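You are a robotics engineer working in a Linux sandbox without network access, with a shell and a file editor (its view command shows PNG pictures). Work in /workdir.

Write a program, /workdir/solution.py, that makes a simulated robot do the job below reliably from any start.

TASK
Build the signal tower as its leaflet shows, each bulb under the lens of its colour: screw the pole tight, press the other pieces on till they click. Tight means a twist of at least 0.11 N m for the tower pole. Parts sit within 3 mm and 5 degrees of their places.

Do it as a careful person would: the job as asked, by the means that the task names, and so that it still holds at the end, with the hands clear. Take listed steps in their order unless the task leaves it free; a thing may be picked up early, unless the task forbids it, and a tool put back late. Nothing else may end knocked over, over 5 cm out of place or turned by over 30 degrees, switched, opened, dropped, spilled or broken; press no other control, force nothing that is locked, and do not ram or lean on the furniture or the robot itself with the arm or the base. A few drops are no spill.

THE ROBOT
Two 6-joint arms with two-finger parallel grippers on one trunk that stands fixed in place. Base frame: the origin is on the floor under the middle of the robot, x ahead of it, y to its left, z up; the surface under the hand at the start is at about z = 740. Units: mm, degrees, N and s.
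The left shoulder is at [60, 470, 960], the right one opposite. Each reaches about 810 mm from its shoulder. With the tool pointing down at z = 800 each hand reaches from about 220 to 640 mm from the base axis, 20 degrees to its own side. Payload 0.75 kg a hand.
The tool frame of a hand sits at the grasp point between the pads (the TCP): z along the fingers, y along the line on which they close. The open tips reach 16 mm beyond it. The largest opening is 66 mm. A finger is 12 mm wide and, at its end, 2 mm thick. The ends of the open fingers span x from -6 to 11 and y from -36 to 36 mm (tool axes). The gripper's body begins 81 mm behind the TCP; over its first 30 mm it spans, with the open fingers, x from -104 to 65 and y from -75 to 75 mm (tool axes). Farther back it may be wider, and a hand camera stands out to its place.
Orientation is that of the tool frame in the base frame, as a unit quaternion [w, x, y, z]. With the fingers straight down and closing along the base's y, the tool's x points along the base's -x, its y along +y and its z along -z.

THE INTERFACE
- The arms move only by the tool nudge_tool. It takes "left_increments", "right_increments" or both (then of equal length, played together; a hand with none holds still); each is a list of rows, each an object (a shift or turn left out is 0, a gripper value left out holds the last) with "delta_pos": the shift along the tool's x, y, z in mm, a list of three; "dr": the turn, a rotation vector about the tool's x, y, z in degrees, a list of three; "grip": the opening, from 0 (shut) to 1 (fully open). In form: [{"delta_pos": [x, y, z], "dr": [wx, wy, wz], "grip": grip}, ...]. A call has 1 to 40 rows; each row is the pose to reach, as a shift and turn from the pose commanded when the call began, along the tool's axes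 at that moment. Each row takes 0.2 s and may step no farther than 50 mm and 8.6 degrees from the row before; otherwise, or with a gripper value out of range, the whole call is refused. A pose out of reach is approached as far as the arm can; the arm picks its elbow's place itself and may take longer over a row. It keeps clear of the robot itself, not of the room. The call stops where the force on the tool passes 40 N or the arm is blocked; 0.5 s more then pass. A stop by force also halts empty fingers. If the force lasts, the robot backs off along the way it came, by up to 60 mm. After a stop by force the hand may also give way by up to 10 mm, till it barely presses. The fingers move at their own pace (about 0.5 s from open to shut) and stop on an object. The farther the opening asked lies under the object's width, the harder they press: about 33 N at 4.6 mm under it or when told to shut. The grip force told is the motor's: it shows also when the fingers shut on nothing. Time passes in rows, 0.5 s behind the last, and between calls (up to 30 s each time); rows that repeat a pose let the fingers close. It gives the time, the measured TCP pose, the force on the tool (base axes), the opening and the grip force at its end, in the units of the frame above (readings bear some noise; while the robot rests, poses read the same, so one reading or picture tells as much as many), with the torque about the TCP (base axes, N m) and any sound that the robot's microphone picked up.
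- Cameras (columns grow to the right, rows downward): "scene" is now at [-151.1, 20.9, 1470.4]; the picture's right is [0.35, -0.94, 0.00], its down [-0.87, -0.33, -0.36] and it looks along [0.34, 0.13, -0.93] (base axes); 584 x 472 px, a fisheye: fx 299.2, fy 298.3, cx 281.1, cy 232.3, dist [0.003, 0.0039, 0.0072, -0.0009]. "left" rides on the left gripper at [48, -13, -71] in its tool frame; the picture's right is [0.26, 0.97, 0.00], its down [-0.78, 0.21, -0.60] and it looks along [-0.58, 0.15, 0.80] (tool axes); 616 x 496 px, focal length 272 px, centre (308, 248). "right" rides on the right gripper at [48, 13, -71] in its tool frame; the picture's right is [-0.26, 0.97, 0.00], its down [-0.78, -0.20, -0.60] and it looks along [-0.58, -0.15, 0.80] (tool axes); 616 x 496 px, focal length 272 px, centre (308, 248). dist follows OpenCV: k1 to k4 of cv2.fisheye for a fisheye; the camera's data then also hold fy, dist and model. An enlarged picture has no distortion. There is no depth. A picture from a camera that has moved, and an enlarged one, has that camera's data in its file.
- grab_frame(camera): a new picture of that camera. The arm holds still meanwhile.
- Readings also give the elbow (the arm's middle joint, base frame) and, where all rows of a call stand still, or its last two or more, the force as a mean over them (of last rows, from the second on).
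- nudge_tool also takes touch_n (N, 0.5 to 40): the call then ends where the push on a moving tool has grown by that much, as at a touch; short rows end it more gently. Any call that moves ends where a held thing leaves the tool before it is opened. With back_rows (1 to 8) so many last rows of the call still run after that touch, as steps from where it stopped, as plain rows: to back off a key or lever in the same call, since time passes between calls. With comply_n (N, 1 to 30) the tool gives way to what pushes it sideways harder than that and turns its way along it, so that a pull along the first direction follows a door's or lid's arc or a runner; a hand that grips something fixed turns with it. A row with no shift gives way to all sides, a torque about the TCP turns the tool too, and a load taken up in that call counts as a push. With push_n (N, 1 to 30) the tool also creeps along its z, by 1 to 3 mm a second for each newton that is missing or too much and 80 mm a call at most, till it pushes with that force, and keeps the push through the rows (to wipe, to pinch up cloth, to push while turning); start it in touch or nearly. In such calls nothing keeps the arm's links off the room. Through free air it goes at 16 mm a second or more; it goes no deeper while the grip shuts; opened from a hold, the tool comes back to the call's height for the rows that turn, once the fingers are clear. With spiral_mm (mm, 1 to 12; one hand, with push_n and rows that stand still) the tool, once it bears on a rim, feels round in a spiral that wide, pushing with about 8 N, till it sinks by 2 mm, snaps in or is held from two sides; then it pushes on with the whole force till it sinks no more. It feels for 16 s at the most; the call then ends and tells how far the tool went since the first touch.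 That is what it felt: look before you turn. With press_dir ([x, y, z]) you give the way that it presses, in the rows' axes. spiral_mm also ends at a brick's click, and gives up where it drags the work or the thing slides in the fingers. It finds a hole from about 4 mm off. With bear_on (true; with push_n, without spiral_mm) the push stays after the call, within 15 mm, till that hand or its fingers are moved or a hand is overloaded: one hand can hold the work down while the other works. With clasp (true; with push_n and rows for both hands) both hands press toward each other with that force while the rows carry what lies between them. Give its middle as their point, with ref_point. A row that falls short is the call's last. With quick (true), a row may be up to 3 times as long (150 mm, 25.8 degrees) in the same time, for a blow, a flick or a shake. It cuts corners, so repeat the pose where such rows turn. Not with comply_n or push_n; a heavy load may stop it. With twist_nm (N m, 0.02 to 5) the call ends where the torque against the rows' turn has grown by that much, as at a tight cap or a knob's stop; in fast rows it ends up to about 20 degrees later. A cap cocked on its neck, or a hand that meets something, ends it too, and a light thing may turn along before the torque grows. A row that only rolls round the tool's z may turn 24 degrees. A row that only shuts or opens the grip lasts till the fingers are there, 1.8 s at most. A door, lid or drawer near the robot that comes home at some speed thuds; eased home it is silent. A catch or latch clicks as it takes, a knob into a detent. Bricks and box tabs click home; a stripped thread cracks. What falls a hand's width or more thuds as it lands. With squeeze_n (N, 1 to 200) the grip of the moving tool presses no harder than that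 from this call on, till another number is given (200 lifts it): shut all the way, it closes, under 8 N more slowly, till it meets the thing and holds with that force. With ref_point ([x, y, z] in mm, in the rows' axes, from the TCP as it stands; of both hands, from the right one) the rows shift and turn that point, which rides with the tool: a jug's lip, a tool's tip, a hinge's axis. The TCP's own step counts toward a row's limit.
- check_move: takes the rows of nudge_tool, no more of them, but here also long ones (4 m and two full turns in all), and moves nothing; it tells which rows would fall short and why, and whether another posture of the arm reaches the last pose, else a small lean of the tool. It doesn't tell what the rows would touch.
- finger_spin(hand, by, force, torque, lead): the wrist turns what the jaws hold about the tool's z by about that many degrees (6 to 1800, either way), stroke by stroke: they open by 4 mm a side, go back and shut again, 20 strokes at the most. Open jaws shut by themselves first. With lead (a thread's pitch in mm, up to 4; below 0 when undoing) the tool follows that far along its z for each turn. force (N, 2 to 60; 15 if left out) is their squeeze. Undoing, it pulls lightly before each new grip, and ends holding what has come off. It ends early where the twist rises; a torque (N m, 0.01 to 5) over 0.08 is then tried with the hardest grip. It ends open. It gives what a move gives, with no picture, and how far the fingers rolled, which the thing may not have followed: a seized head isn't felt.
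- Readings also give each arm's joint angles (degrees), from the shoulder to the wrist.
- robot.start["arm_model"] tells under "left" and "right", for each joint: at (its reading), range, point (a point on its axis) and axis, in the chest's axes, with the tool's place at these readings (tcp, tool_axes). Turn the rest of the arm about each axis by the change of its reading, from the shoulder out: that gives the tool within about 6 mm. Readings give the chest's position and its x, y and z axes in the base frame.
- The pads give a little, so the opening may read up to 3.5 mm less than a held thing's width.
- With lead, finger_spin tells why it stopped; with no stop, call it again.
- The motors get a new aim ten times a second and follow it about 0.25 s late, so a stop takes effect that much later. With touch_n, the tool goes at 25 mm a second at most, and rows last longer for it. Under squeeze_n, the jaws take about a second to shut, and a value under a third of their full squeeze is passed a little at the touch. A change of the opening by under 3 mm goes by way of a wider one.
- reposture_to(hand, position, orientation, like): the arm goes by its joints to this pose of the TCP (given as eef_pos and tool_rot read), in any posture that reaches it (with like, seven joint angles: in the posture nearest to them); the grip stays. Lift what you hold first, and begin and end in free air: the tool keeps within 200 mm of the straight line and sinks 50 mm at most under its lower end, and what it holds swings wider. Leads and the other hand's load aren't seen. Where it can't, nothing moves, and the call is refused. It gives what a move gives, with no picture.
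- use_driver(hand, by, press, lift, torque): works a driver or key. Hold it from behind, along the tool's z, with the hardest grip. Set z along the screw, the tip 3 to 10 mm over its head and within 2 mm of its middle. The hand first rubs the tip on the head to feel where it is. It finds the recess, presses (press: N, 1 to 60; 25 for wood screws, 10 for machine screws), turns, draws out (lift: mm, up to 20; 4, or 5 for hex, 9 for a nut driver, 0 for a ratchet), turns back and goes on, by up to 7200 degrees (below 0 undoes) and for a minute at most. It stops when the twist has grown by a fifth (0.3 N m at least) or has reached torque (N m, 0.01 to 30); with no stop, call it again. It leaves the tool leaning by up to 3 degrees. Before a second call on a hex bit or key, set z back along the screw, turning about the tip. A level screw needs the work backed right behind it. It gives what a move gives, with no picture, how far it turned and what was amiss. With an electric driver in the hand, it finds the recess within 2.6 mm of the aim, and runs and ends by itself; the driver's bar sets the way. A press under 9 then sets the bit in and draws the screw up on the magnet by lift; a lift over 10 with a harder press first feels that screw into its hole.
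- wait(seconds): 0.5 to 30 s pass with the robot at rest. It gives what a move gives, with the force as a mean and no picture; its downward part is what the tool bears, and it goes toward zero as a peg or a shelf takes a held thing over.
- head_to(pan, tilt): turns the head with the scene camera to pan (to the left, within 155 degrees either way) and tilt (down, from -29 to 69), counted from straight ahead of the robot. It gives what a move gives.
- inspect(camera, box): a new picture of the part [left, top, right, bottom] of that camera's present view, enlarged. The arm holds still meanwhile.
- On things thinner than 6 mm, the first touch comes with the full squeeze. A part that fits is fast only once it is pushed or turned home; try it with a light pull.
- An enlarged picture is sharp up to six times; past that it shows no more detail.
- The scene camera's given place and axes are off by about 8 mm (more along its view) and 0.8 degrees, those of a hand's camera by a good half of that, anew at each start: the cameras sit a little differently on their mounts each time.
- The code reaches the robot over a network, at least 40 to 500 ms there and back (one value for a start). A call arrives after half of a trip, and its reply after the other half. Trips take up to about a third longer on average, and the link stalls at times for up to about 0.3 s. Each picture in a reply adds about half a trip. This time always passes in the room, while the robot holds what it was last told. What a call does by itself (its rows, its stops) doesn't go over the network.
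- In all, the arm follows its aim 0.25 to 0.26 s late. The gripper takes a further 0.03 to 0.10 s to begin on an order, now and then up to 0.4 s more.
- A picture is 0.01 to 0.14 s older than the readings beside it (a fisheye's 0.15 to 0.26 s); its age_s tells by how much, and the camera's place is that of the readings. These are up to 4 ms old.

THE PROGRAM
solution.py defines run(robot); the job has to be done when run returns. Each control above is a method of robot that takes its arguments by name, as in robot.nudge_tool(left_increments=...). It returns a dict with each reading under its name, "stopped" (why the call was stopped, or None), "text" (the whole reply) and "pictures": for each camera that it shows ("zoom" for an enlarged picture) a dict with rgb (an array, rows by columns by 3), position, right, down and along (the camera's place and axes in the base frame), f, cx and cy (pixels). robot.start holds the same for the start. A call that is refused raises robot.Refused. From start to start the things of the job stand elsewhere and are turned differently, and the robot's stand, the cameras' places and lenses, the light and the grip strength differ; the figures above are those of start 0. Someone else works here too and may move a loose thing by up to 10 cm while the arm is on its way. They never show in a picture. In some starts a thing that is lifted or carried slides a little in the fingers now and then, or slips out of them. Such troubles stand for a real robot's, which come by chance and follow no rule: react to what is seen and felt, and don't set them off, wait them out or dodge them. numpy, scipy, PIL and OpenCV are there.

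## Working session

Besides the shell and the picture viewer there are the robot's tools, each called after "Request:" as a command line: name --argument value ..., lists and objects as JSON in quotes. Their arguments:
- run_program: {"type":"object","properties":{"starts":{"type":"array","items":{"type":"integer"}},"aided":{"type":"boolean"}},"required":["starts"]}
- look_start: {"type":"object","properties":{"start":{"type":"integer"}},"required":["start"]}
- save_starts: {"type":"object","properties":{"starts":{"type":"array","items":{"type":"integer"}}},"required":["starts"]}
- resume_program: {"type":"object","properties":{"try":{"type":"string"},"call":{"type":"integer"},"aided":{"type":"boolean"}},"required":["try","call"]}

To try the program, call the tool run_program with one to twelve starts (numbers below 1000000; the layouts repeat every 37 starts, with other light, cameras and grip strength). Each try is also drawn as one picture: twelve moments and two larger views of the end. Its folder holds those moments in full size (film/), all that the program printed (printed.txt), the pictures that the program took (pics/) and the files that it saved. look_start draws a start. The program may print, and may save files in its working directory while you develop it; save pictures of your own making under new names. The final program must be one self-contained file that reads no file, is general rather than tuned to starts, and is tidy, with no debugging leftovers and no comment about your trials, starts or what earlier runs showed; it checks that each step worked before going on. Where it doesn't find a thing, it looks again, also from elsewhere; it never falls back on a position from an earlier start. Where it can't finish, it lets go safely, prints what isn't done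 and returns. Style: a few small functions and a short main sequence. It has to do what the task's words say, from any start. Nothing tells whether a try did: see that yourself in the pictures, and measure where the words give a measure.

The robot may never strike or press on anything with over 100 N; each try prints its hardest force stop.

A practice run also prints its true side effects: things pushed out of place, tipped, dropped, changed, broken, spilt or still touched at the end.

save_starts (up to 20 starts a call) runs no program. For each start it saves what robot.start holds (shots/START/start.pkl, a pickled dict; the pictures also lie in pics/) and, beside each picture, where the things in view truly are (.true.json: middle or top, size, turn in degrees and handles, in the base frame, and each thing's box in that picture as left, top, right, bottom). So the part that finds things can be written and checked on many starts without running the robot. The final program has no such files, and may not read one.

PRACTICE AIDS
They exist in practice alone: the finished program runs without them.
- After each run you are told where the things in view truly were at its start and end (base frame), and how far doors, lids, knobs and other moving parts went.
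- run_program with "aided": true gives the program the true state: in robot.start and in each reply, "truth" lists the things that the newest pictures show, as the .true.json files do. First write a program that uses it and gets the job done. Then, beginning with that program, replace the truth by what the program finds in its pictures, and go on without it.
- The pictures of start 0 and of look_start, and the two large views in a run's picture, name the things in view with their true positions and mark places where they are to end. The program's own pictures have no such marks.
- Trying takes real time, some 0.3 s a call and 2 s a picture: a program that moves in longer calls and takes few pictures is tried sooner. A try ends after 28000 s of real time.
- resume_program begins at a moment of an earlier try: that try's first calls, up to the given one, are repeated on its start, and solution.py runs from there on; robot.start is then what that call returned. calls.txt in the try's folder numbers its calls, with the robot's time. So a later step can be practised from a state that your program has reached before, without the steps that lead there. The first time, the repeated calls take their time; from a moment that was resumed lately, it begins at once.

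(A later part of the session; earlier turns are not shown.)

```bash
cd /workdir; cat dev/src/c_arm.py dev/src/d_view.py
```

```text
# ---------------------------------------------------------------- arm kinematics

UPPER_ARM, FOREARM, WRIST_TO_TCP, REACH = 305.8, 300.0, 199.7, 588.0
JOINT_AXES = np.array([[0, 0, 1], [0, 1, 0], [0, 1, 0], [1, 0, 0], [0, 1, 0], [1, 0, 0]], float)
LINKS = [0, UPPER_ARM, FOREARM, 0, WRIST_TO_TCP, 0]
STIFFNESS = np.array([43, 265, 227, 78, 37, 10.4])  # N m per radian
BACKLASH = np.array([0.3, 2.6, 1.8, 0.5, -1.2, 0])  # more than friction holds a joint back, signed as in going down
LOWEST = np.array([-100, -150, 10, -110, 13, -165])  # the wrist bends one way only, clear of its singularity
HIGHEST = np.array([100, -11, 160, 110, 118, 165])
FLANGE = turn([0, 90, 0])


def joints_for(shoulder, position, axes, reach=UPPER_ARM + FOREARM - 0.1):
    """Joint angles for a pose; where it is too far, for the nearest pose on the way to it."""
    wrist = position - WRIST_TO_TCP * axes[:, 2] - shoulder
    span = np.clip(np.linalg.norm(wrist), 100, reach)
    pan, rise = np.degrees([np.arctan2(wrist[1], wrist[0]), np.arcsin(unit(wrist)[2])])
    upper, fore = (np.degrees(np.arccos((a * a + span * span - b * b) / (2 * a * span)))
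                   for a, b in ((UPPER_ARM, FOREARM), (FOREARM, UPPER_ARM)))
    rest = (turn(pan * UP) @ turn([0, fore - rise, 0])).T @ axes @ FLANGE.T
    wrist_angles = np.arctan2(rest[1, 0], -rest[2, 0]), np.arccos(rest[0, 0]), np.arctan2(rest[0, 1], rest[0, 2])
    return np.r_[pan, -rise - upper, upper + fore, np.degrees(wrist_angles)]


def linkage(shoulder, joints):
    """The places and axes of the six joints, and the tool's pose."""
    position, frame, places, axes = shoulder, np.eye(3), [], []
    for rotation, axis, length in zip(turn(JOINT_AXES * joints[:, None]), JOINT_AXES, LINKS):
        places.append(position)
        axes.append(frame @ axis)
        frame = frame @ rotation
        position = position + length * frame[:, 0]
    return np.array(places), np.array(axes), (position, frame @ FLANGE)


def straight(start, end, step=35.0, turn_step=7.0):
    """Poses along a straight line, without the first."""
    spin = turn_vector(end[1] @ start[1].T)
    count = int(max(1, np.ceil(distance(end[0], start[0]) / step), np.ceil(np.linalg.norm(spin) / turn_step)))
    return [(start[0] + t * (end[0] - start[0]), turn(t * spin) @ start[1]) for t in np.arange(1, count + 1) / count]


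def raised(pose, height):
    return pose[0] + height * UP, pose[1]


def rolled(pose, angle):
    return pose[0], pose[1] @ turn([0, 0, angle])


def reachable(shoulder, pose):
    """The pose, or the nearest one that the arm can take."""
    return linkage(shoulder, joints_for(shoulder, *pose, REACH).clip(LOWEST, HIGHEST))[2]


def swing(shoulder, start, end):
    """Poses on the way that turns all joints evenly, which stays in reach and off the wrist's singularity."""
    first, last = joints_for(shoulder, *start), joints_for(shoulder, *end)
    count = 1 + int(np.abs(last - first).max() / 7)
    return [linkage(shoulder, joints)[2] for joints in np.linspace(first, last, count + 1)[1:]]


def yielding(shoulder, pose, force):
    """The shift and turn of the command that make the soft joints press the tool down with this force, and only down."""
    places, axes, (tip, _) = linkage(shoulder, joints_for(shoulder, *pose))
    levers = np.cross(axes, tip - places)
    bends = levers @ (-force * UP) / 1000 / STIFFNESS
    return bends @ levers, np.degrees(bends @ axes)


# ---------------------------------------------------------------- fitting outlines to pictures

Fit = namedtuple('Fit', 'base axis score')


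class View:
    """A picture with its camera's place. covers are tests that tell which points something nearer hides."""

    def __init__(self, picture, camera=None, covers=()):
        self.eye, self.axes = camera or camera_of(picture)
        self.f, self.centre, self.covers = picture['f'], np.array([picture['cx'], picture['cy']]), list(covers)
        self.rgb = cv2.GaussianBlur(picture['rgb'].astype(np.float32), (0, 0), 0.9)
        level = 8 * np.sqrt(cv2.GaussianBlur(self.rgb.mean(2), (0, 0), 3) / 100 + 0.1)[..., None]
        self.slopes = cv2.Sobel(self.rgb, -1, 1, 0) / level, cv2.Sobel(self.rgb, -1, 0, 1) / level
        self.maps = {}

    def pixels(self, points):
        local = (points - self.eye) @ self.axes
        return self.centre + self.f * local[..., :2] / np.maximum(local[..., 2:], 1.0)

    def scale(self, point):
        """Pixels to a millimetre at this point."""
        return self.f / max((point - self.eye) @ self.axes[:, 2], 30)

    def frames(self, points):
        pixels = self.pixels(points)
        return np.all((pixels > 3) & (pixels < np.array(self.rgb.shape[1::-1]) - 4), axis=-1)

    def uncovered(self, points):
        return ~np.any([np.zeros(len(points), bool)] + [cover(points, self.eye) for cover in self.covers], axis=0)

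    def normals(self, points, tangents):
        along = unit(self.pixels(points + tangents) - self.pixels(points - tangents))
        return along[:, ::-1] * [-1, 1]

    def edges(self, points, normals, reach):
        """How many pixels along its normal each point lies from the likeliest edge, and that edge's clearness."""
        steps = np.arange(-np.ceil(2.5 * reach + 1), np.ceil(2.5 * reach + 1) + 0.1, 0.5)
        spots = self.pixels(points)[:, None] + normals[:, None] * steps[:, None]
        strength = contrast(*(sample(slope, spots) for slope in self.slopes), *normals.T[:, :, None, None])
        before, here, after = strength[:, :-2], strength[:, 1:-1], strength[:, 2:]
        clearness = np.where((here >= before) & (here > after), here / (here + 4), 0)
        best = np.arange(len(points)), np.argmax(clearness * np.exp(-0.5 * (steps[1:-1] / reach) ** 2), axis=1)
        peak = (before - after)[best] / np.minimum((before - 2 * here + after)[best], -1e-6)
        return steps[1:-1][best[1]] + 0.25 * peak.clip(-1, 1), clearness[best]

    def pose_step(self, points, tangents, pivot, reach, stiffness, pull):
        """The shift and the turn about the pivot that bring the points onto edges, held back by a prior."""
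        normals = self.normals(points, tangents)
        offsets, clearness = self.edges(points, normals, reach)
        moves = [*np.eye(3)[:, None], *(np.radians(np.cross(axis, points - pivot)) for axis in np.eye(3))]
        jacobian = np.column_stack([((self.pixels(points + 0.01 * move) - self.pixels(points)) * normals).sum(1) * 100
                                    for move in moves])
        step = np.zeros(6)
        for _ in range(4):
            weights = 0.15 * clearness / (1 + ((offsets - jacobian @ step) / (0.7 * reach)) ** 2) ** 2 / reach ** 2
            step = np.linalg.solve(jacobian.T @ (jacobian * weights[:, None]) + np.diag(stiffness),
                                   jacobian.T @ (weights * offsets) + stiffness * pull)
        return step[:3], step[3:], np.sum(clearness * np.exp(-0.5 * (offsets / reach) ** 2))

    def edge_maps(self, cell):
        """Coarse maps of how edge-like each place is, for eight directions."""
        maps = self.maps.setdefault(cell, [])
        for angle in np.arange(len(maps), 8) * np.pi / 8:
            strength = contrast(*self.slopes, np.float32(np.cos(angle)), np.float32(np.sin(angle)))
            spread = cv2.dilate(strength / (strength + 4), np.ones((cell // 2 * 2 + 1,) * 2))
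            maps.append(cv2.GaussianBlur(spread, (0, 0), 0.6 * cell)[::cell, ::cell])
        return np.array(maps)


def camera_of(picture):
    axes = np.column_stack([picture['right'], picture['down'], picture['along']])
    return np.array(picture['position'], float), Rotation.from_matrix(axes).as_matrix()


def sample(image, spots):
    return cv2.remap(image, spots.astype(np.float32), None, cv2.INTER_LINEAR, borderMode=cv2.BORDER_REPLICATE)


def contrast(slope_x, slope_y, normal_x, normal_y):
    """How much more the colour changes along the normal than across it."""
    return np.maximum(np.linalg.norm(slope_x * normal_x + slope_y * normal_y, axis=2)
                      - np.linalg.norm(slope_y * normal_x - slope_x * normal_y, axis=2), 0)


def pivot_height(shape):
    return max(shape.height / 2, shape.height - 40)


def refine(view, shape, base, axis, shift=10.0, tilt=4.0, prior=None):
    """Fits a shape that is within about 2 mm. shift and tilt tell how far it may be from the prior pose."""
    height, (base0, axis0) = pivot_height(shape), prior or (base, axis)
    pivot, score = base + height * axis, 0.0
    for reach in (1.6, 1.2, 0.8, 0.6, 0.4, 0.25, 0.25):
        points, tangents = shape.outline(pivot - height * axis, axis, view.eye)
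        seen = view.frames(points) & view.uncovered(points)
        if seen.sum() < 10:
            return Fit(base0, axis0, 0.0)
        pull = np.r_[base0 + height * axis0 - pivot, np.degrees(np.cross(axis, axis0))]
        move, spin, support = view.pose_step(points[seen], tangents[seen], pivot, max(1.0, reach * view.scale(pivot)),
                                             np.repeat([shift, tilt], 3) ** -2.0, pull)
        pivot, axis, score = pivot + move, turn(spin) @ axis, support / max(seen.sum(), 0.3 * len(points))
    return Fit(pivot - height * axis, axis, score)


def locate(view, shape, base, axis, spread, tilt=3.0):
    """Searches the picture for a shape up to spread away from where it is expected, and fits it."""
    height = pivot_height(shape)
    pivot = base + height * axis
    cell = max(1, round(view.scale(pivot)))
    span = int(spread * view.scale(pivot) / cell) + 1
    maps = np.pad(view.edge_maps(cell), ((0, 0), (2 * span,) * 2, (2 * span,) * 2), constant_values=0.1)
    depths = 0.04 * distance(pivot, view.eye) * np.arange(-4, 5)
    near, side = across(axis, view.eye - base)
    tilts = [turn(0.8 * tilt * (np.cos(a) * near + np.sin(a) * side)) @ axis for a in np.arange(6) * np.pi / 3]
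    guesses = []
    for lean in [axis] + (tilts if shape.height * np.radians(tilt) > 3.5 else []):
        for depth in depths[np.abs(depths) < 0.7 * spread + 2]:
            middle = pivot + depth * unit(pivot - view.eye)
            points, tangents = shape.outline(middle - height * lean, lean, view.eye, 2.0)
            seen = view.uncovered(points)
            directions = np.round(np.arctan2(*view.normals(points, tangents).T[::-1]) * 8 / np.pi).astype(int) % 8
            corners = np.round(view.pixels(points) / cell).astype(int) + span
            total, size = np.zeros((2 * span + 1,) * 2, np.float32), 2 * span + 1
            for (u, v), direction in zip(corners[seen], directions[seen]):
                if 0 <= u <= maps.shape[2] - size and 0 <= v <= maps.shape[1] - size:
                    total += maps[direction, v:v + size, u:u + size] - 0.1
            for v, u in np.argwhere(total == cv2.dilate(total, np.ones((5, 5)))):
                moved = middle + view.axes[:, :2] @ [u - span, v - span] * cell / view.scale(middle)
                guesses.append((total[v, u] / max(seen.sum(), 1), moved, lean))
    starts = []
    for _, middle, lean in sorted(guesses, key=lambda guess: -guess[0]):
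        if len(starts) < 5 and all(distance(middle, other) > 3 for other, _ in starts):
            starts.append((middle, lean))
    return max((refine(view, shape, middle - height * lean, lean, 10.0, tilt, (middle - height * axis, axis))
                for middle, lean in starts), key=lambda fit: fit.score)
```

```bash
cd /workdir; cat dev/src/e_find.py dev/src/f_hand.py dev/src/g_plan.py
```

```text
# ---------------------------------------------------------------- finding the parts on the table

# Brightness, red less green and blue less green, as logarithms against the table's colour; then their spreads.
PAINTS = {'table': ((-0.1, 0.0, 0.0), (0.4, 0.13, 0.13)), 'mirror': ((-0.42, 0.0, 0.0), (0.25, 0.12, 0.12)),
          'matt': ((-0.6, 0.36, 0.13), (0.4, 0.12, 0.12)), 'gloss': ((-1.4, 0.05, 0.02), (0.45, 0.2, 0.15)),
          'light': ((0.1, 0.3, 0.1), (0.4, 0.13, 0.12)), 'green': ((-0.6, -0.65, -0.42), (0.7, 0.3, 0.2)),
          'amber': ((-0.4, 0.68, -0.68), (0.7, 0.25, 0.35)), 'red': ((-0.5, 1.1, 0.05), (0.7, 0.35, 0.2))}
CELL = 4.0
GRID = np.stack(np.broadcast_arrays(*np.ogrid[200:860:CELL, -520:520:CELL], TABLE_Z), axis=-1)


def mosaic(pictures):
    """Joins enlarged pictures of one camera into one."""
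    f = min(picture['f'] for picture in pictures)
    corners = [(np.array([(0, 0), p['rgb'].shape[1::-1]]) - (p['cx'], p['cy'])) * f / p['f'] for p in pictures]
    low, high = np.min(corners, axis=(0, 1)), np.max(corners, axis=(0, 1))
    rgb = np.zeros((*(high - low).astype(int)[::-1], 3), np.uint8)
    for picture, (corner, _) in zip(pictures, corners):
        placing = np.column_stack([np.eye(2) * f / picture['f'], corner - low])
        cv2.warpAffine(picture['rgb'], placing, rgb.shape[1::-1], rgb, borderMode=cv2.BORDER_TRANSPARENT)
    return {**pictures[0], 'rgb': rgb, 'f': f, 'cx': -low[0], 'cy': -low[1]}


def paint_maps(view):
    """For each paint, how much every pixel looks like it."""
    red, green, blue = np.log(view.rgb + 8).transpose(2, 0, 1)
    colours = np.dstack([(red + green + blue) / 3, red - green, blue - green])
    greenish = (colours[..., 1] < -0.18) & (np.abs(colours[..., 2] + 0.12) < 0.25) & (green > 4)
    colours -= np.median(colours[greenish], axis=0) if greenish.any() else 0
    return {name: np.exp(-0.5 * (((colours - np.float32(mean)) / np.float32(spread)) ** 2).sum(2))
            for name, (mean, spread) in PAINTS.items()}


def paint_score(view, maps, part, bases, axis=UP):
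    """How well the colours fit the part at each of these places, less how far its main colour runs on outside it."""
    toward = view.eye - bases
    near = unit(toward - np.outer(toward @ axis, axis))[:, None]
    side = np.cross(axis, near)

    def likeness(paint, radius, height, angles):
        t = np.radians(angles)[:, None]
        points = bases[:, None] + height * axis + radius * (np.cos(t) * near + np.sin(t) * side)
        return sample(maps[paint], view.pixels(points))

    inside = np.mean([likeness(*spot, [-65, -35, 0, 35, 65]).mean(1) for spot in part.paint], axis=0)
    paint, outer = part.paint[0][0], part.shape.radius + 8
    outside = np.hstack([likeness(paint, outer, part.paint[0][2], [-90, 90]), likeness(paint, outer, 0, [0]),
                         likeness(paint, outer, part.shape.height, [180])])
    return inside - 0.6 * outside.mean(1)


def table_mask(view, maps):
    """Which cells of the grid are table, with what stands on it closed over."""
    bare = (sample(maps['table'], view.pixels(GRID)) > 0.3) & view.frames(GRID)
    bare = np.pad(cv2.morphologyEx(bare.astype(np.uint8), cv2.MORPH_OPEN, np.ones((3, 3))), 40)
    return cv2.morphologyEx(bare, cv2.MORPH_CLOSE, np.ones((36, 36)))[41:-39, 41:-39] > 0


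def candidates_for(view, maps, part, spots):
    """Up to three places where both the colours and the outline of the part fit, each with its merit."""
    paint, radius, height = part.paint[0]
    marks = spots + radius * unit((view.eye - spots) * [1, 1, 0]) + height * UP
    likely = sample(maps[paint], view.pixels(marks)[:, None])[:, 0] > 0.15
    spots = spots[likely][view.uncovered(marks[likely])]
    scores = paint_score(view, maps, part, spots) if len(spots) else np.zeros(1)
    for _ in range(3):
        if scores.max() < 0.3:
            return
        spot, colour, height = spots[scores.argmax()], scores.max(), pivot_height(part.shape)
        scores[distance(spots, spot) < 30] = 0
        fit = locate(view, part.shape, spot, UP, max(8, 0.4 * part.shape.radius), 1.0)
        ray = fit.base + height * fit.axis - view.eye
        if fit.score > 0.4:
            yield colour + 2 * fit.score, part, on_table(view.eye + ray * (TABLE_Z + height - view.eye[2]) / ray[2])


def find_parts(view, maps, parts):
    """Where those of the parts stand that this view shows clearly, by name. The first part is sought first."""
    spots, found = GRID[table_mask(view, maps)], {}
    for group in (parts[:1], parts, parts) if len(spots) else ():
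        candidates = [candidate for part in group if part.name not in found
                      for candidate in candidates_for(view, maps, part, spots)]
        for _, part, place in sorted(candidates, key=lambda candidate: -candidate[0]):
            if part.name not in found and all(distance(place, other) > 28 for other in found.values()):
                found[part.name] = place
                view.covers.append(part.shape.cover(place))
    return found


def leaflet_posts(table):
    """Upright cylinders (x, y, radius, top) that stand for what rises behind the free table, as the leaflets do."""
    behind = np.maximum.accumulate(table, axis=0) & ~table
    depth = cv2.distanceTransform(behind.astype(np.uint8), cv2.DIST_L2, 5) * CELL
    posts = []
    for inset, radius, height in ((20, 20, 110), (60, 30, 270)):
        for contour in cv2.findContours(np.uint8(depth > inset), cv2.RETR_EXTERNAL, cv2.CHAIN_APPROX_NONE)[0]:
            posts += [(*GRID[row, column, :2], radius, TABLE_Z + height) for column, row in contour[::6, 0]]
    return posts


# ---------------------------------------------------------------- one arm with its gripper and camera

OPEN_WIDTH = 66.0
PAD = np.array([2.0, 0.0, 4.0])  # the middle of the pads, in tool axes
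TIP_NEAR, TIP_FAR = np.array([9.75, 0.35, 16.6]), np.array([-0.2, 0, 15.6])  # a finger's corners, y from its pad
BACK_NEAR, BACK_FAR = np.array([15.4, 16, -15]), np.array([-17, 4.65, -30])
FINGER = [np.array([TIP_NEAR, TIP_FAR, (9.75, 2, 16), (0, 2, 16), (20, 29, -41), (20, 5.8, -41), (-28, 7.7, -60),
                    (-28, 30, -60), (20, 7.7, -60)]),
          np.array([(x, y, z) for y in (6, 36) for x, z in ((20, -41), (29, -44), (32, -52), (30, -62), (0, -62))])]


def both_fingers(points, width):
    return [(points + [0, width / 2, 0]) * [1, side, 1] for side in (1, -1)]


def finger_cover(pose, width):
    hulls = [ConvexHull(pose[0] + corners @ pose[1].T).equations
             for piece in FINGER for corners in both_fingers(piece, width)]

    def cover(points, eye):
        hidden = np.zeros(len(points), bool)
        for planes in hulls:
            rate = (points - eye) @ planes[:, :3].T
            crossing = (0.6 - planes[:, :3] @ eye - planes[:, 3]) / np.where(np.abs(rate) < 1e-9, 1e-9, rate)
            hidden |= np.where(rate < 0, crossing, 0).max(1) < np.where(rate >= 0, crossing, 1).min(1).clip(max=1)
        return hidden
    return cover


def camera_by_fingers(picture, pose, width):
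    """The hand camera's true place and axes in the tool frame, from the fingers' edges in its picture."""
    eye, axes = camera_of(picture)
    view = View(picture, ((eye - pose[0]) @ pose[1], pose[1].T @ axes))
    lines = [(a + np.linspace(0.12, 0.9, count)[:, None] * (b - a), unit(b - a))
             for a, b, count in ((TIP_NEAR, BACK_NEAR, 24), (TIP_NEAR, TIP_FAR, 8), (TIP_FAR, BACK_FAR, 30))]
    points = np.vstack(both_fingers(np.vstack([line for line, _ in lines]), width))
    tangents = np.vstack(both_fingers(np.vstack([np.tile(way, (len(line), 1)) for line, way in lines]), 0))
    shifts = np.mgrid[-12:12.1:1.5, -12:12.1:1.5, -12:12.1:1.5].reshape(3, -1).T
    grey, normals = cv2.GaussianBlur(view.rgb.mean(2), (0, 0), 3), view.normals(points, tangents)
    one, other = (sample(grey, view.pixels(points - shifts[:, None]) + gap * normals) for gap in (4, -4))
    view.eye = view.eye + shifts[np.minimum(np.abs(one - other), 60).mean(1).argmax()]
    turned = np.zeros(3)
    for reach in (6, 4, 3, 2, 1.5, 1, 1):
        move, spin, _ = view.pose_step(points, tangents, view.eye, reach, np.repeat([1e-3, 1], 3), np.r_[0, 0, 0, -turned])
        view.eye, view.axes, turned = view.eye - move, turn(-spin) @ view.axes, turned + spin
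    return view.eye, view.axes


class Hand:
    """read: the pose that the motors give; aim: the one last commanded; error: the turn from read to true axes."""

    def __init__(self, robot, side):
        self.robot, self.side, self.lens = robot, side, robot.start['pictures'][side]
        self.shoulder = np.add(robot.start['chest position'], robot.start['arm_model'][side]['point'][1])
        self.heard = []
        self.take(robot.start)
        self.aim, self.error = self.read, np.eye(3)
        self.mount = camera_by_fingers(self.lens, self.read, self.width)
        self.load = self.grasped = None  # the part in the fingers; its base and axis in the tool frame
        self.sighting = None  # the tower's base and the error, as this hand last saw them there

    def take(self, reply):
        w, x, y, z = reply[self.side + '_tool_rot']
        self.read = np.array(reply[self.side + '_eef_pos']), Rotation.from_quat([x, y, z, w]).as_matrix()
        self.torque, self.width = np.array(reply[self.side + '_torque']), reply[self.side + '_width']
        self.heard += [sound for line in reply['text'].splitlines() if line.startswith('heard')
                       for sound in line.replace(',', ' ').split()[1:]]

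    @property
    def pose(self):
        return self.read[0], self.error @ self.read[1]

    @property
    def held(self):
        """Base and axis of the part in the fingers."""
        position, axes = self.pose
        return position + axes @ self.grasped[0], axes @ self.grasped[1]

    def note_held(self, base, axis):
        position, axes = self.pose
        self.grasped = (base - position) @ axes, axis @ axes

    def heading(self, point):
        return np.degrees(np.arctan2(*(point - self.shoulder)[1::-1]))

    def radial(self, point):
        return distance(point[..., :2], self.shoulder[:2])

    def send(self, poses, grip=None, may_stop=False, **options):
        """Commands the poses as rows, and gives why it stopped early, if it may."""
        for first in range(0, len(poses), 40):
            (origin, frame), batch = self.aim, poses[first:first + 40]
            rows = [{'delta_pos': ((position - origin) @ frame).tolist(), 'dr': turn_vector(frame.T @ axes).tolist(),
                     **({} if grip is None else {'grip': grip})} for position, axes in batch]
            reply = self.robot.nudge_tool(**{self.side + '_increments': rows}, **options)
            self.take(reply)
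            self.aim = self.read if reply['stopped'] or 'out of reach' in reply['text'] else batch[-1]
            if reply['stopped'] and not may_stop:
                raise Trouble(f'the {self.side} arm was stopped: {reply["stopped"]}')
            if reply['stopped']:
                return reply['stopped']

    def play(self, poses, **options):
        """Goes through the poses, with more between them where they lie too far apart."""
        return self.send([pose for a, b in zip([self.aim] + poses, poses) for pose in straight(a, b, 45, 8.2)], **options)

    def roll(self, angle, step, **options):
        count = int(np.ceil(abs(angle) / step))
        return self.send([rolled(self.aim, angle * (k + 1) / count) for k in range(count)], **options)

    def rise(self, height, **options):
        path = straight(self.aim, raised(self.aim, height), 20)
        return self.play([reachable(self.shoulder, pose) for pose in path], **options)

    def grip(self, opening, **options):
        self.send([self.aim] * 3, grip=opening, **options)

    def settle(self, pose, tolerance=0.5):
        """Brings the soft arm to a true pose. Its joints come in from the same side, so they lag alike each time."""
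        goal = joints_for(self.shoulder, pose[0], self.error.T @ pose[1])
        for _ in range(4):
            command = joints_for(self.shoulder, *self.aim) + goal - joints_for(self.shoulder, *self.read)
            run_in = [linkage(self.shoulder, command - share * BACKLASH)[2] for share in (1, 1, 0.6, 0.3, 0.1, 0, 0)]
            self.play(straight(self.aim, run_in[0], 25, 5) + run_in[1:])
            if np.linalg.norm((pose[0] - self.read[0]) * [1, 1, 0.3]) < tolerance:
                return

    def press(self, pose, force, **options):
        """Goes slowly to the command that lies this force beyond the pose."""
        shift, spin = yielding(self.shoulder, self.read, force)
        target = pose[0] + shift, turn(spin) @ pose[1]
        return self.play(straight(self.aim, target, 4, 1) + [target], **options)

    def let_go(self, opening=1.0):
        """Takes the pressure off and opens."""
        self.load = None
        self.play(straight(self.aim, raised(self.read, 4), 12, 2), may_stop=True)
        self.grip(opening, may_stop=True)

    def look(self, *bodies):
        """An enlarged view of upright cylinders, each given as (base, radius, height)."""
        position, axes = self.pose
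        camera = position + axes @ self.mount[0], axes @ self.mount[1]
        angles = np.arange(8) * np.pi / 4
        circle = np.column_stack([np.cos(angles), np.sin(angles), 0 * angles])
        points = np.vstack([base + radius * circle + z * UP for base, radius, height in bodies for z in (0, height)])
        local = (points - camera[0]) @ camera[1]
        pixels = [self.lens['cx'], self.lens['cy']] + self.lens['f'] * local[:, :2] / np.maximum(local[:, 2:], 10)
        size = np.array(self.lens['rgb'].shape[1::-1])
        low, high = pixels.min(0).clip(0, size - 60), pixels.max(0).clip(60, size)
        box = np.r_[np.minimum(low, high - 60), high].round().astype(int).tolist()
        picture = self.robot.inspect(camera=self.side, box=box)['pictures']['zoom']
        return View(picture, camera, [finger_cover(self.pose, self.width)])

    def level_by(self, fit):
        """Corrects the error by something that truly stands upright, and gives where its base is then."""
        correction = align(fit.axis, UP)
        self.error = correction @ self.error
        return self.read[0] + correction @ (fit.base - self.read[0])


# ---------------------------------------------------------------- keeping clear of things

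FINGER_POINTS = [(x, side * (OPEN_WIDTH / 2 + y), z) for side in (1, -1)
                 for z, thick, far, near in ((15, 2, 0, 10), (3, 8, -5, 12), (-10, 13, -10, 14), (-24, 20, -15, 17),
                                             (-42, 32, -21, 26), (-60, 36, -28, 32))
                 for y in (0, thick) for x in (far, (far + near) / 2, near)]
BODY_POINTS = [(x, side * y, z) for side in (1, -1) for z in (-81, -115)
               for x, y in ((-104, 0), (-104, 28), (-70, 28), (-38, 50), (-38, 75), (0, 75), (38, 75), (38, 50), (0, 0))]
CAMERA_POINTS = [(65, y, z) for y in (-32, 0, 32) for z in (-62, -110)]
TOOL_POINTS = np.array(FINGER_POINTS + BODY_POINTS + CAMERA_POINTS, float)
EASY = 9  # the cost up to which a grasp has room and reach enough
APPROACH_Z = TABLE_Z + 100  # from this height down, a hand steers by its camera


def clearance(hand, poses, posts):
    """The least room between the arm with its load, in any of these poses, and the posts or the table."""
    balls = []
    for position, axes in poses:
        places = linkage(hand.shoulder, joints_for(hand.shoulder, position, axes))[0]
        tool = np.column_stack([position + TOOL_POINTS @ axes.T, np.zeros(len(TOOL_POINTS))])
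        arm = [np.r_[places[3] + t * (places[2] - places[3]), 38] for t in (0, 0.15, 0.3, 0.5, 0.75)]
        arm += [np.r_[position - back * axes[:, 2], 42] for back in (130, 165)]
        if hand.load:
            base, axis = position + axes @ hand.grasped[0], axes @ hand.grasped[1]
            rim = hand.load.shape.radius * np.array(across(axis, np.array([1.0, 0.3, 0.1])))
            arm += [np.r_[base + offset, 0] for offset in (0, *rim, *-rim)]
        balls += [tool, arm]
    over_table = min((np.array(group)[len(FINGER_POINTS):, 2] - TABLE_Z).min() for group in balls[::2])
    balls = np.vstack(balls)
    beside, above = distance(balls[:, None, :2], posts[:, :2]) - posts[:, 2], balls[:, 2:3] - posts[:, 3]
    gaps = np.where((beside > 0) & (above > 0), np.hypot(beside, above), np.maximum(beside, above))
    return min(over_table, (gaps - balls[:, 3:]).min())


def strain(hand, pose):
    """By how many millimetres and degrees the pose is beyond what the arm can take."""
    position, axes = reachable(hand.shoulder, pose)
    return distance(position, pose[0]) + np.linalg.norm(turn_vector(axes.T @ pose[1]))


def travel(hand, pose, posts, **options):
    """Up, across and down to a true pose, no higher than it takes to pass everything with room to spare."""
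    start, end, routes = hand.aim, (pose[0], hand.error.T @ pose[1]), []
    for height in np.arange(max(hand.read[0][2], end[0][2]), TABLE_Z + 400, 20):
        rise, fall = ([reachable(hand.shoulder, step) for step in straight(a, raised(a, max(0, height + 12 - a[0][2])))]
                      for a in (start, end))
        crossing = swing(hand.shoulder, rise[-1], fall[-1])
        room = min(clearance(hand, rise[-1:] + crossing, posts) - 40, clearance(hand, rise + fall, posts) - 8, 0)
        routes.append((room, rise + crossing + fall[-2::-1] + [reachable(hand.shoulder, end)]))
        if room == 0:
            break
    hand.play(max(routes, key=lambda route: route[0])[1], **options)


def grasp_pose(part, base, axes):
    """The tool's pose that grips an upright part, with the finger tips just clear of what it stands on."""
    pad = PAD * [part.shape is not POLE, 1, 1]
    tip_depth = max((axes @ (pad - tip))[2] for tip in (TIP_NEAR, TIP_FAR))
    return base + max(part.hold, tip_depth + 2) * UP - axes @ pad, axes


def approach(pose):
    return raised(pose, max(50, APPROACH_Z - pose[0][2]))


def grasp_cost(hand, part, base, axes, posts):
    """What speaks against gripping or setting down like this: too little room, or too long a reach."""
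    low = grasp_pose(part, base, axes)
    path = [low] + straight(low, approach(low), 30)
    overreach = strain(hand, low) + 0.3 * strain(hand, path[-1])
    if overreach > 12:
        return np.inf
    room = clearance(hand, path + [reachable(hand.shoulder, raised(low, height)) for height in (160, 240)], posts)
    return overreach + 0.2 * max(0, 25 - room) + 1.0 * max(0, 12 - room) + 5 * max(0, 4 - room)


def best_grasp(hand, part, base, lean, posts, limit=np.inf):
    """The cost and the axes of the best way to grip with this lean, turned as little as can be."""
    best = limit, None
    for offset in sorted(range(-150, 151, 15), key=abs):
        if 0.02 * abs(offset) < best[0]:
            axes = tool_axes(hand.heading(base) + offset, lean)
            best = min(best, (0.02 * abs(offset) + grasp_cost(hand, part, base, axes, posts), axes), key=lambda b: b[0])
    return best if best[1] is not None else (np.inf, None)


Plan = namedtuple('Plan', 'cost hand lean axes')


def plan_grasp(hands, part, base, posts, lean_cost):
    """Chooses the hand, the lean and the heading for a pick. lean_cost(hand, lean) stands for what follows it."""
    best = Plan(np.inf, None, None, None)
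    options = [(lean_cost(hand, lean), hand, lean) for hand in hands if hand.radial(base) < 790
               for lean in range(0, 50, 4)]
    for later, hand, lean in sorted(options, key=lambda option: option[0]):
        if later < best.cost:
            cost, axes = best_grasp(hand, part, base, lean, posts, best.cost - later)
            best = min(best, Plan(later + cost, hand, lean, axes), key=lambda plan: plan.cost)
    return best


def over_tower(hand, part, base, lean, gap):
    """The pose that holds the part this far above its seat."""
    return grasp_pose(part, base + (part.seat + gap) * UP, tool_axes(hand.heading(base), lean))


def safe_gap(part):
    """How far above its seat a part is well over all of the tower."""
    return tower_shape(PARTS.index(part)).height - part.seat + 22


def mounting_cost(hand, part, base, lean):
    """What speaks against this lean at the tower. Some lean lets the camera see past the part; the pole takes none."""
    overreach = strain(hand, over_tower(hand, part, base, lean, 0)) \
        + 0.4 * strain(hand, over_tower(hand, part, base, lean, safe_gap(part)))
    if overreach > 12 or (part.shape is POLE and lean):
        return np.inf
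    return overreach + (0 if part.shape is POLE else 0.15 * abs(lean - (8 if part.shape is COLLAR else 16)))
```

```bash
cd /workdir; cat dev/src/h_bench.py dev/src/i_skills.py dev/src/j_site.py
```

```text
# ---------------------------------------------------------------- what is where

def tower_posts(base, count):
    return [(*base[:2], FOOT.radius, TABLE_Z + 14), (*base[:2], 26, TABLE_Z + tower_shape(count).height)]


class Bench:
    """The hands, the places of the tower and the loose parts, and how many parts the tower has."""

    def __init__(self, robot):
        self.robot, self.hands = robot, [Hand(robot, side) for side in ('left', 'right')]
        self.places, self.site, self.built, self.leaflets = {}, None, 1, []
        self.offset, self.room = np.zeros(3), None  # from the head camera's places to the arms'; map of free table
        self.watcher = None  # the hand that saw the tower last

    @property
    def tower(self):
        return PARTS[0]._replace(shape=tower_shape(self.built))

    @property
    def loose(self):
        return PARTS[self.built:]

    def posts(self, *without):
        """All that stands on the table as upright cylinders (x, y, radius, top)."""
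        posts = [(*self.places[part.name][:2], part.shape.radius, TABLE_Z + part.shape.height)
                 for part in self.loose if part.name in self.places and part.name not in without]
        if 'foot' in self.places and 'foot' not in without:
            posts += tower_posts(self.places['foot'], self.built)
        return np.array(posts + [np.add(post, [*self.offset[:2], 0, 0]) for post in self.leaflets] + [(0, 0, 0, 0)])

    def shift_by(self, shift):
        self.offset = self.offset + shift
        self.places.update({name: place + shift for name, place in self.places.items() if name != 'foot'})

    def room_at(self, points):
        """How far these points are from the table's edges and the leaflet."""
        return sample(self.room, ((points - self.offset - GRID[0, 0]) / CELL)[None, :, 1::-1])[0]

    def park(self, *hands):
        for hand in hands or self.hands:
            spot = np.array([300, 1.06 * hand.shoulder[1], TABLE_Z + 330])
            if distance(hand.aim[0], spot) > 15:
                travel(hand, (spot, tool_axes(0, 10)), self.posts(), grip=1)

    def only(self, hand):
        self.park(*[other for other in self.hands if other is not hand])

    def survey(self):
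        """Finds the tower and the loose parts with the head camera, and with the hands' what that one misses."""
        self.park()
        wide = self.robot.head_to(pan=0, tilt=55)['pictures'].get('scene') or self.robot.start['pictures']['scene']
        boxes = [np.tile([wide['cx'], wide['cy']], 2) + wide['f'] * np.array([x - 0.25, -0.34, x + 0.25, 0.16])
                 for x in (-0.4, 0, 0.4)]
        view = View(mosaic([self.robot.inspect(camera='scene', box=box.round().astype(int).tolist())['pictures']['zoom']
                            for box in boxes]))
        maps, wanted = paint_maps(view), [self.tower] + self.loose
        if self.room is None:
            table = table_mask(view, maps)
            self.room = cv2.distanceTransform(table.astype(np.uint8), cv2.DIST_L2, 5) * np.float32(CELL)
            self.leaflets = leaflet_posts(table)
        found = {name: place + self.offset for name, place in find_parts(view, maps, wanted).items()}
        self.places.update(found)
        missing = [part for part in wanted if part.name not in found]
        for spot in self.hiding_places(view.eye, missing):
            if missing:
                missing = self.look_from_hand(spot, missing)
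        self.park()
        for part in missing:
            self.places.pop(part.name, None)

    def hiding_places(self, eye, missing):
        """Where to look for parts that the head camera does not show: their last places, then all over the table."""
        last = [self.places[part.name] for part in missing if part.name in self.places]
        return last + [np.array([x, y, TABLE_Z]) for x in (400, 600) for y in (-200, 0, 200)]

    def look_from_hand(self, spot, missing):
        """Looks at the table round the spot with a hand's camera, and gives the parts that are still missing."""
        hand = min(self.hands, key=lambda one: one.radial(spot))
        self.only(hand)
        position = spot - 150 * unit((spot - hand.shoulder) * [1, 1, 0]) + 300 * UP
        travel(hand, (position, tool_axes(hand.heading(spot), 24)), self.posts(), grip=1)
        view = hand.look((spot, 150, 50))
        seen = find_parts(view, paint_maps(view), [self.tower] + self.loose)
        names = [part.name for part in missing]
        drifts = [self.places[name] - place for name, place in seen.items() if name in self.places and name not in names]
        drifts = [drift for drift in drifts if np.linalg.norm(drift) < 50] or [np.zeros(3)]
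        self.places.update({name: seen[name] + np.median(drifts, axis=0) for name in names if name in seen})
        return [part for part in missing if part.name not in seen]

    def place_of(self, part):
        if part.name not in self.places:
            raise Trouble(f'the {part.name} is nowhere to be seen')
        return self.places[part.name]


# ---------------------------------------------------------------- picking up and setting down

GOOD_FIT = 0.33


def spot_upright(hand, part, base, spread):
    """Finds an upright part near base with the hand's camera, levels the hand by it and gives its place."""
    view = hand.look((base - 0.5 * spread * UP, part.shape.radius + spread + 6, part.shape.height + spread))
    fit = locate(view, part.shape, base, UP, spread, 3.0 if spread > 15 else 1.5)
    if fit.score < GOOD_FIT or angle_between(fit.axis, UP) > 10:
        raise Trouble(f'the {part.name} is not where it was')
    return hand.level_by(fit)


def close_on(bench, hand, part, axes):
    """Steers the hand round the part and shuts it."""
    base = bench.place_of(part)
    bench.only(hand)
    travel(hand, approach(grasp_pose(part, base, axes)), bench.posts(), grip=1)
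    for spread, gap, tolerance in ((35, part.shape.height - part.hold + 24, 4), (10, 12, 2), (6, 0, 1)):
        base = spot_upright(hand, part, base, spread)
        hand.settle(raised(grasp_pose(part, base, axes), gap), tolerance)
    hand.note_held(base, UP)
    hand.grip(0, squeeze_n=200)
    if abs(hand.width + 1 - part.width) > 4:
        raise Trouble(f'the fingers missed the {part.name}')


def held_body(hand):
    return hand.held[0] - 8 * UP, hand.load.shape.radius + 12, hand.load.shape.height + 16


def check_load(hand, view):
    """Sees anew how the part sits in the fingers."""
    fit = locate(view, hand.load.shape, *hand.held, 8)
    if fit.score < GOOD_FIT or hand.width < hand.load.width - 6:
        raise Trouble(f'the {hand.load.name} is not in the fingers as it should be')
    hand.note_held(fit.base, fit.axis)


def pick(bench, hand, part, axes):
    close_on(bench, hand, part, axes)
    hand.load = part
    hand.rise(45)
    check_load(hand, hand.look(held_body(hand)))


def carrying(hand, base, axes):
    """The pose, near to these axes, that holds the load upright with its base there."""
    axes = align(axes @ hand.grasped[1], UP) @ axes
    return base - axes @ hand.grasped[0], axes


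def set_down(bench, hand, spot, axes):
    """Lowers the load till the table stops it, and lets go."""
    part = hand.load
    travel(hand, carrying(hand, spot + 45 * UP, axes), bench.posts(part.name))
    check_load(hand, hand.look(held_body(hand)))
    hand.settle(carrying(hand, spot + 22 * UP, axes), 2)
    for _ in range(10):
        before = hand.read[0][2]
        hand.press(raised(hand.aim, -6), 0)
        if before - hand.read[0][2] < 2:
            break
    hand.let_go()
    bench.places[part.name] = spot
    hand.rise(80)


def way_distance(points, start, end):
    along = np.clip((points - start) @ (end - start) / max(distance(start, end) ** 2, 1), 0, 1)
    return distance(points, start + np.multiply.outer(along, end - start))


def free_spots(bench, part):
    """Places on the table with room for the part and the fingers, off the tower's site and the foot's way there."""
    spots = GRID[::4, ::4].reshape(-1, 3) + bench.offset
    posts = bench.posts(part.name)
    room = (distance(spots[:, None, :2], posts[:, :2]) - posts[:, 2]).min(1) - part.shape.radius
    way = way_distance(spots, bench.places.get('foot', bench.site), bench.site)
    return spots[(room > 30) & (bench.room_at(spots) > 50) & (way > 105) & (distance(spots, bench.site) > 140)
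                 & (np.abs(spots[:, 1]) < 360) & (spots[:, 0] < 600)]


def mounting_plan(bench, part, place):
    """The best grasp for mounting the part from this place, when its turn has come."""
    earlier = PARTS[:PARTS.index(part)]
    posts = np.vstack([bench.posts(part.name, *(one.name for one in earlier)), tower_posts(bench.site, len(earlier))])
    return plan_grasp(bench.hands, part, place, posts, lambda hand, lean: mounting_cost(hand, part, bench.site, lean))


def relay_plan(bench, part):
    """A grasp, a free spot and the axes there, to bring a part to where it is out of the way and easy to mount."""
    place, posts, spots = bench.place_of(part), bench.posts(part.name), free_spots(bench, part)
    builders = [hand for hand in bench.hands if min(mounting_cost(hand, part, bench.site, lean) for lean in (0, 16, 32)) < 4]
    stretch = np.min([np.abs(hand.radial(spots) - 460) for hand in builders or bench.hands], axis=0)
    ranks, best = distance(spots, place) + 4 * np.maximum(stretch - 90, 0), (np.inf, None)
    for _ in range(14):
        if best[0] < 6 or not np.isfinite(ranks).any():
            break
        spot = spots[ranks.argmin()]
        ranks[distance(spots, spot) < 40] = np.inf
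        later = mounting_plan(bench, part, spot).cost
        if later < best[0]:
            plan = plan_grasp(bench.hands, part, place, posts,
                              lambda hand, lean: 0.04 * abs(lean - 8) + best_grasp(hand, part, spot, lean, posts, 6)[0])
            if later + plan.cost < best[0]:
                best = later + plan.cost, (plan, spot, best_grasp(plan.hand, part, spot, plan.lean, posts)[1])
    return best


def move_aside(bench, part):
    cost, found = relay_plan(bench, part)
    if cost > 60:
        raise Trouble(f'there is no way to move the {part.name} aside')
    plan, spot, axes = found
    pick(bench, plan.hand, part, plan.axes)
    set_down(bench, plan.hand, spot, axes)


def put_back(bench, hand):
    """Stands the load on the nearest free place that the hand reaches."""
    part, posts = hand.load, bench.posts(hand.load.name)
    spots = free_spots(bench, part)
    lean = angle_between(hand.grasped[1], -UP)
    for spot in spots[np.argsort(distance(spots, bench.places.get(part.name, hand.read[0])))][:120:3]:
        cost, axes = best_grasp(hand, part, spot, lean, posts, EASY)
        if axes is not None:
            return set_down(bench, hand, spot, axes)
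    raise Trouble(f'there is no room to put the {part.name} back')


# ---------------------------------------------------------------- bringing the foot to where the arms can build on it

UPRIGHT_REACH = 574  # from a shoulder, for a hand that points straight down


def in_the_way(bench, site):
    """The loose parts that the foot would run into on its way to the site."""
    foot = bench.place_of(PARTS[0])
    return [part for part in bench.loose if part.name in bench.places and distance(site, foot) > 1
            and way_distance(bench.places[part.name], foot, site) < FOOT.radius + part.shape.radius + 14]


def choose_site(bench):
    """A place that one hand reaches pointing straight down and the other leaning, with few parts in the way."""
    foot, spots = bench.place_of(PARTS[0]), GRID[::2, ::2].reshape(-1, 3) + bench.offset
    spots = np.vstack([foot, spots[bench.room_at(spots) > FOOT.radius + 10]])
    near, far = np.sort([hand.radial(spots) for hand in bench.hands], axis=0)
    places = np.array([bench.places[part.name] for part in bench.loose if part.name in bench.places] + [np.zeros(3)])

    def cost(k):
        crowding = np.clip((125 - distance(places, spots[k])) / 12, 0, 3).sum()
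        dragging = (k > 0) * (8 + 0.02 * distance(spots[k], foot))
        return dragging + 5 * len(in_the_way(bench, spots[k])) + crowding + 0.0025 * max(0, far[k] - 560) ** 2

    return spots[min(np.flatnonzero((near < UPRIGHT_REACH - 8) & (far < 760)), key=cost, default=0)]


def drag_plan(bench):
    foot, posts = bench.place_of(PARTS[0]), bench.posts('foot')
    stations = [foot + share * (bench.site - foot) for share in (0.35, 0.7, 1)]
    return plan_grasp(bench.hands, PARTS[0], foot, posts, lambda hand, lean: 0.05 * lean + max(
        grasp_cost(hand, PARTS[0], spot, tool_axes(hand.heading(spot), lean), posts) for spot in stations))


def drag_foot(bench, plan):
    """The foot is too heavy to lift, so a hand slides it along by its hexagon."""
    hand = plan.hand
    close_on(bench, hand, PARTS[0], plan.axes)
    hand.rise(15)
    for _ in range(4):
        base = hand.held[0]
        missing = (bench.site - base) * [1, 1, 0]
        if np.linalg.norm(missing) < 6:
            break
        spin = turn((hand.heading(bench.site) - hand.heading(base)) * UP)
        hand.play(straight(hand.aim, (hand.aim[0] + missing, spin @ hand.aim[1]), 8, 2))
    bench.places['foot'] = on_table(hand.held[0])
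    hand.let_go()
    hand.rise(60)
    sight_tower(bench, hand, plan.lean, 35)


def foot_is_placed(bench):
    foot = bench.place_of(PARTS[0])
    return distance(foot, bench.site) < 20 and min(hand.radial(foot) for hand in bench.hands) < UPRIGHT_REACH + 6


def place_foot(bench):
    bench.site = choose_site(bench)
    if not foot_is_placed(bench):
        for part in in_the_way(bench, bench.site):
            move_aside(bench, part)
        plan = drag_plan(bench)
        if plan.cost > 60:
            raise Trouble('no hand can slide the foot nearer')
        drag_foot(bench, plan)
    if not foot_is_placed(bench):
        raise Trouble('the foot is out of reach')
    bench.site = bench.place_of(PARTS[0])


def clear_site(bench):
    """Moves the parts aside that would be hard to get at once the tower stands tall."""
    for part in bench.loose:
        if part.name in bench.places and distance(bench.places[part.name], bench.site) < 190:
            cost = mounting_plan(bench, part, bench.places[part.name]).cost
            if cost > EASY and relay_plan(bench, part)[0] < cost:
                move_aside(bench, part)
```

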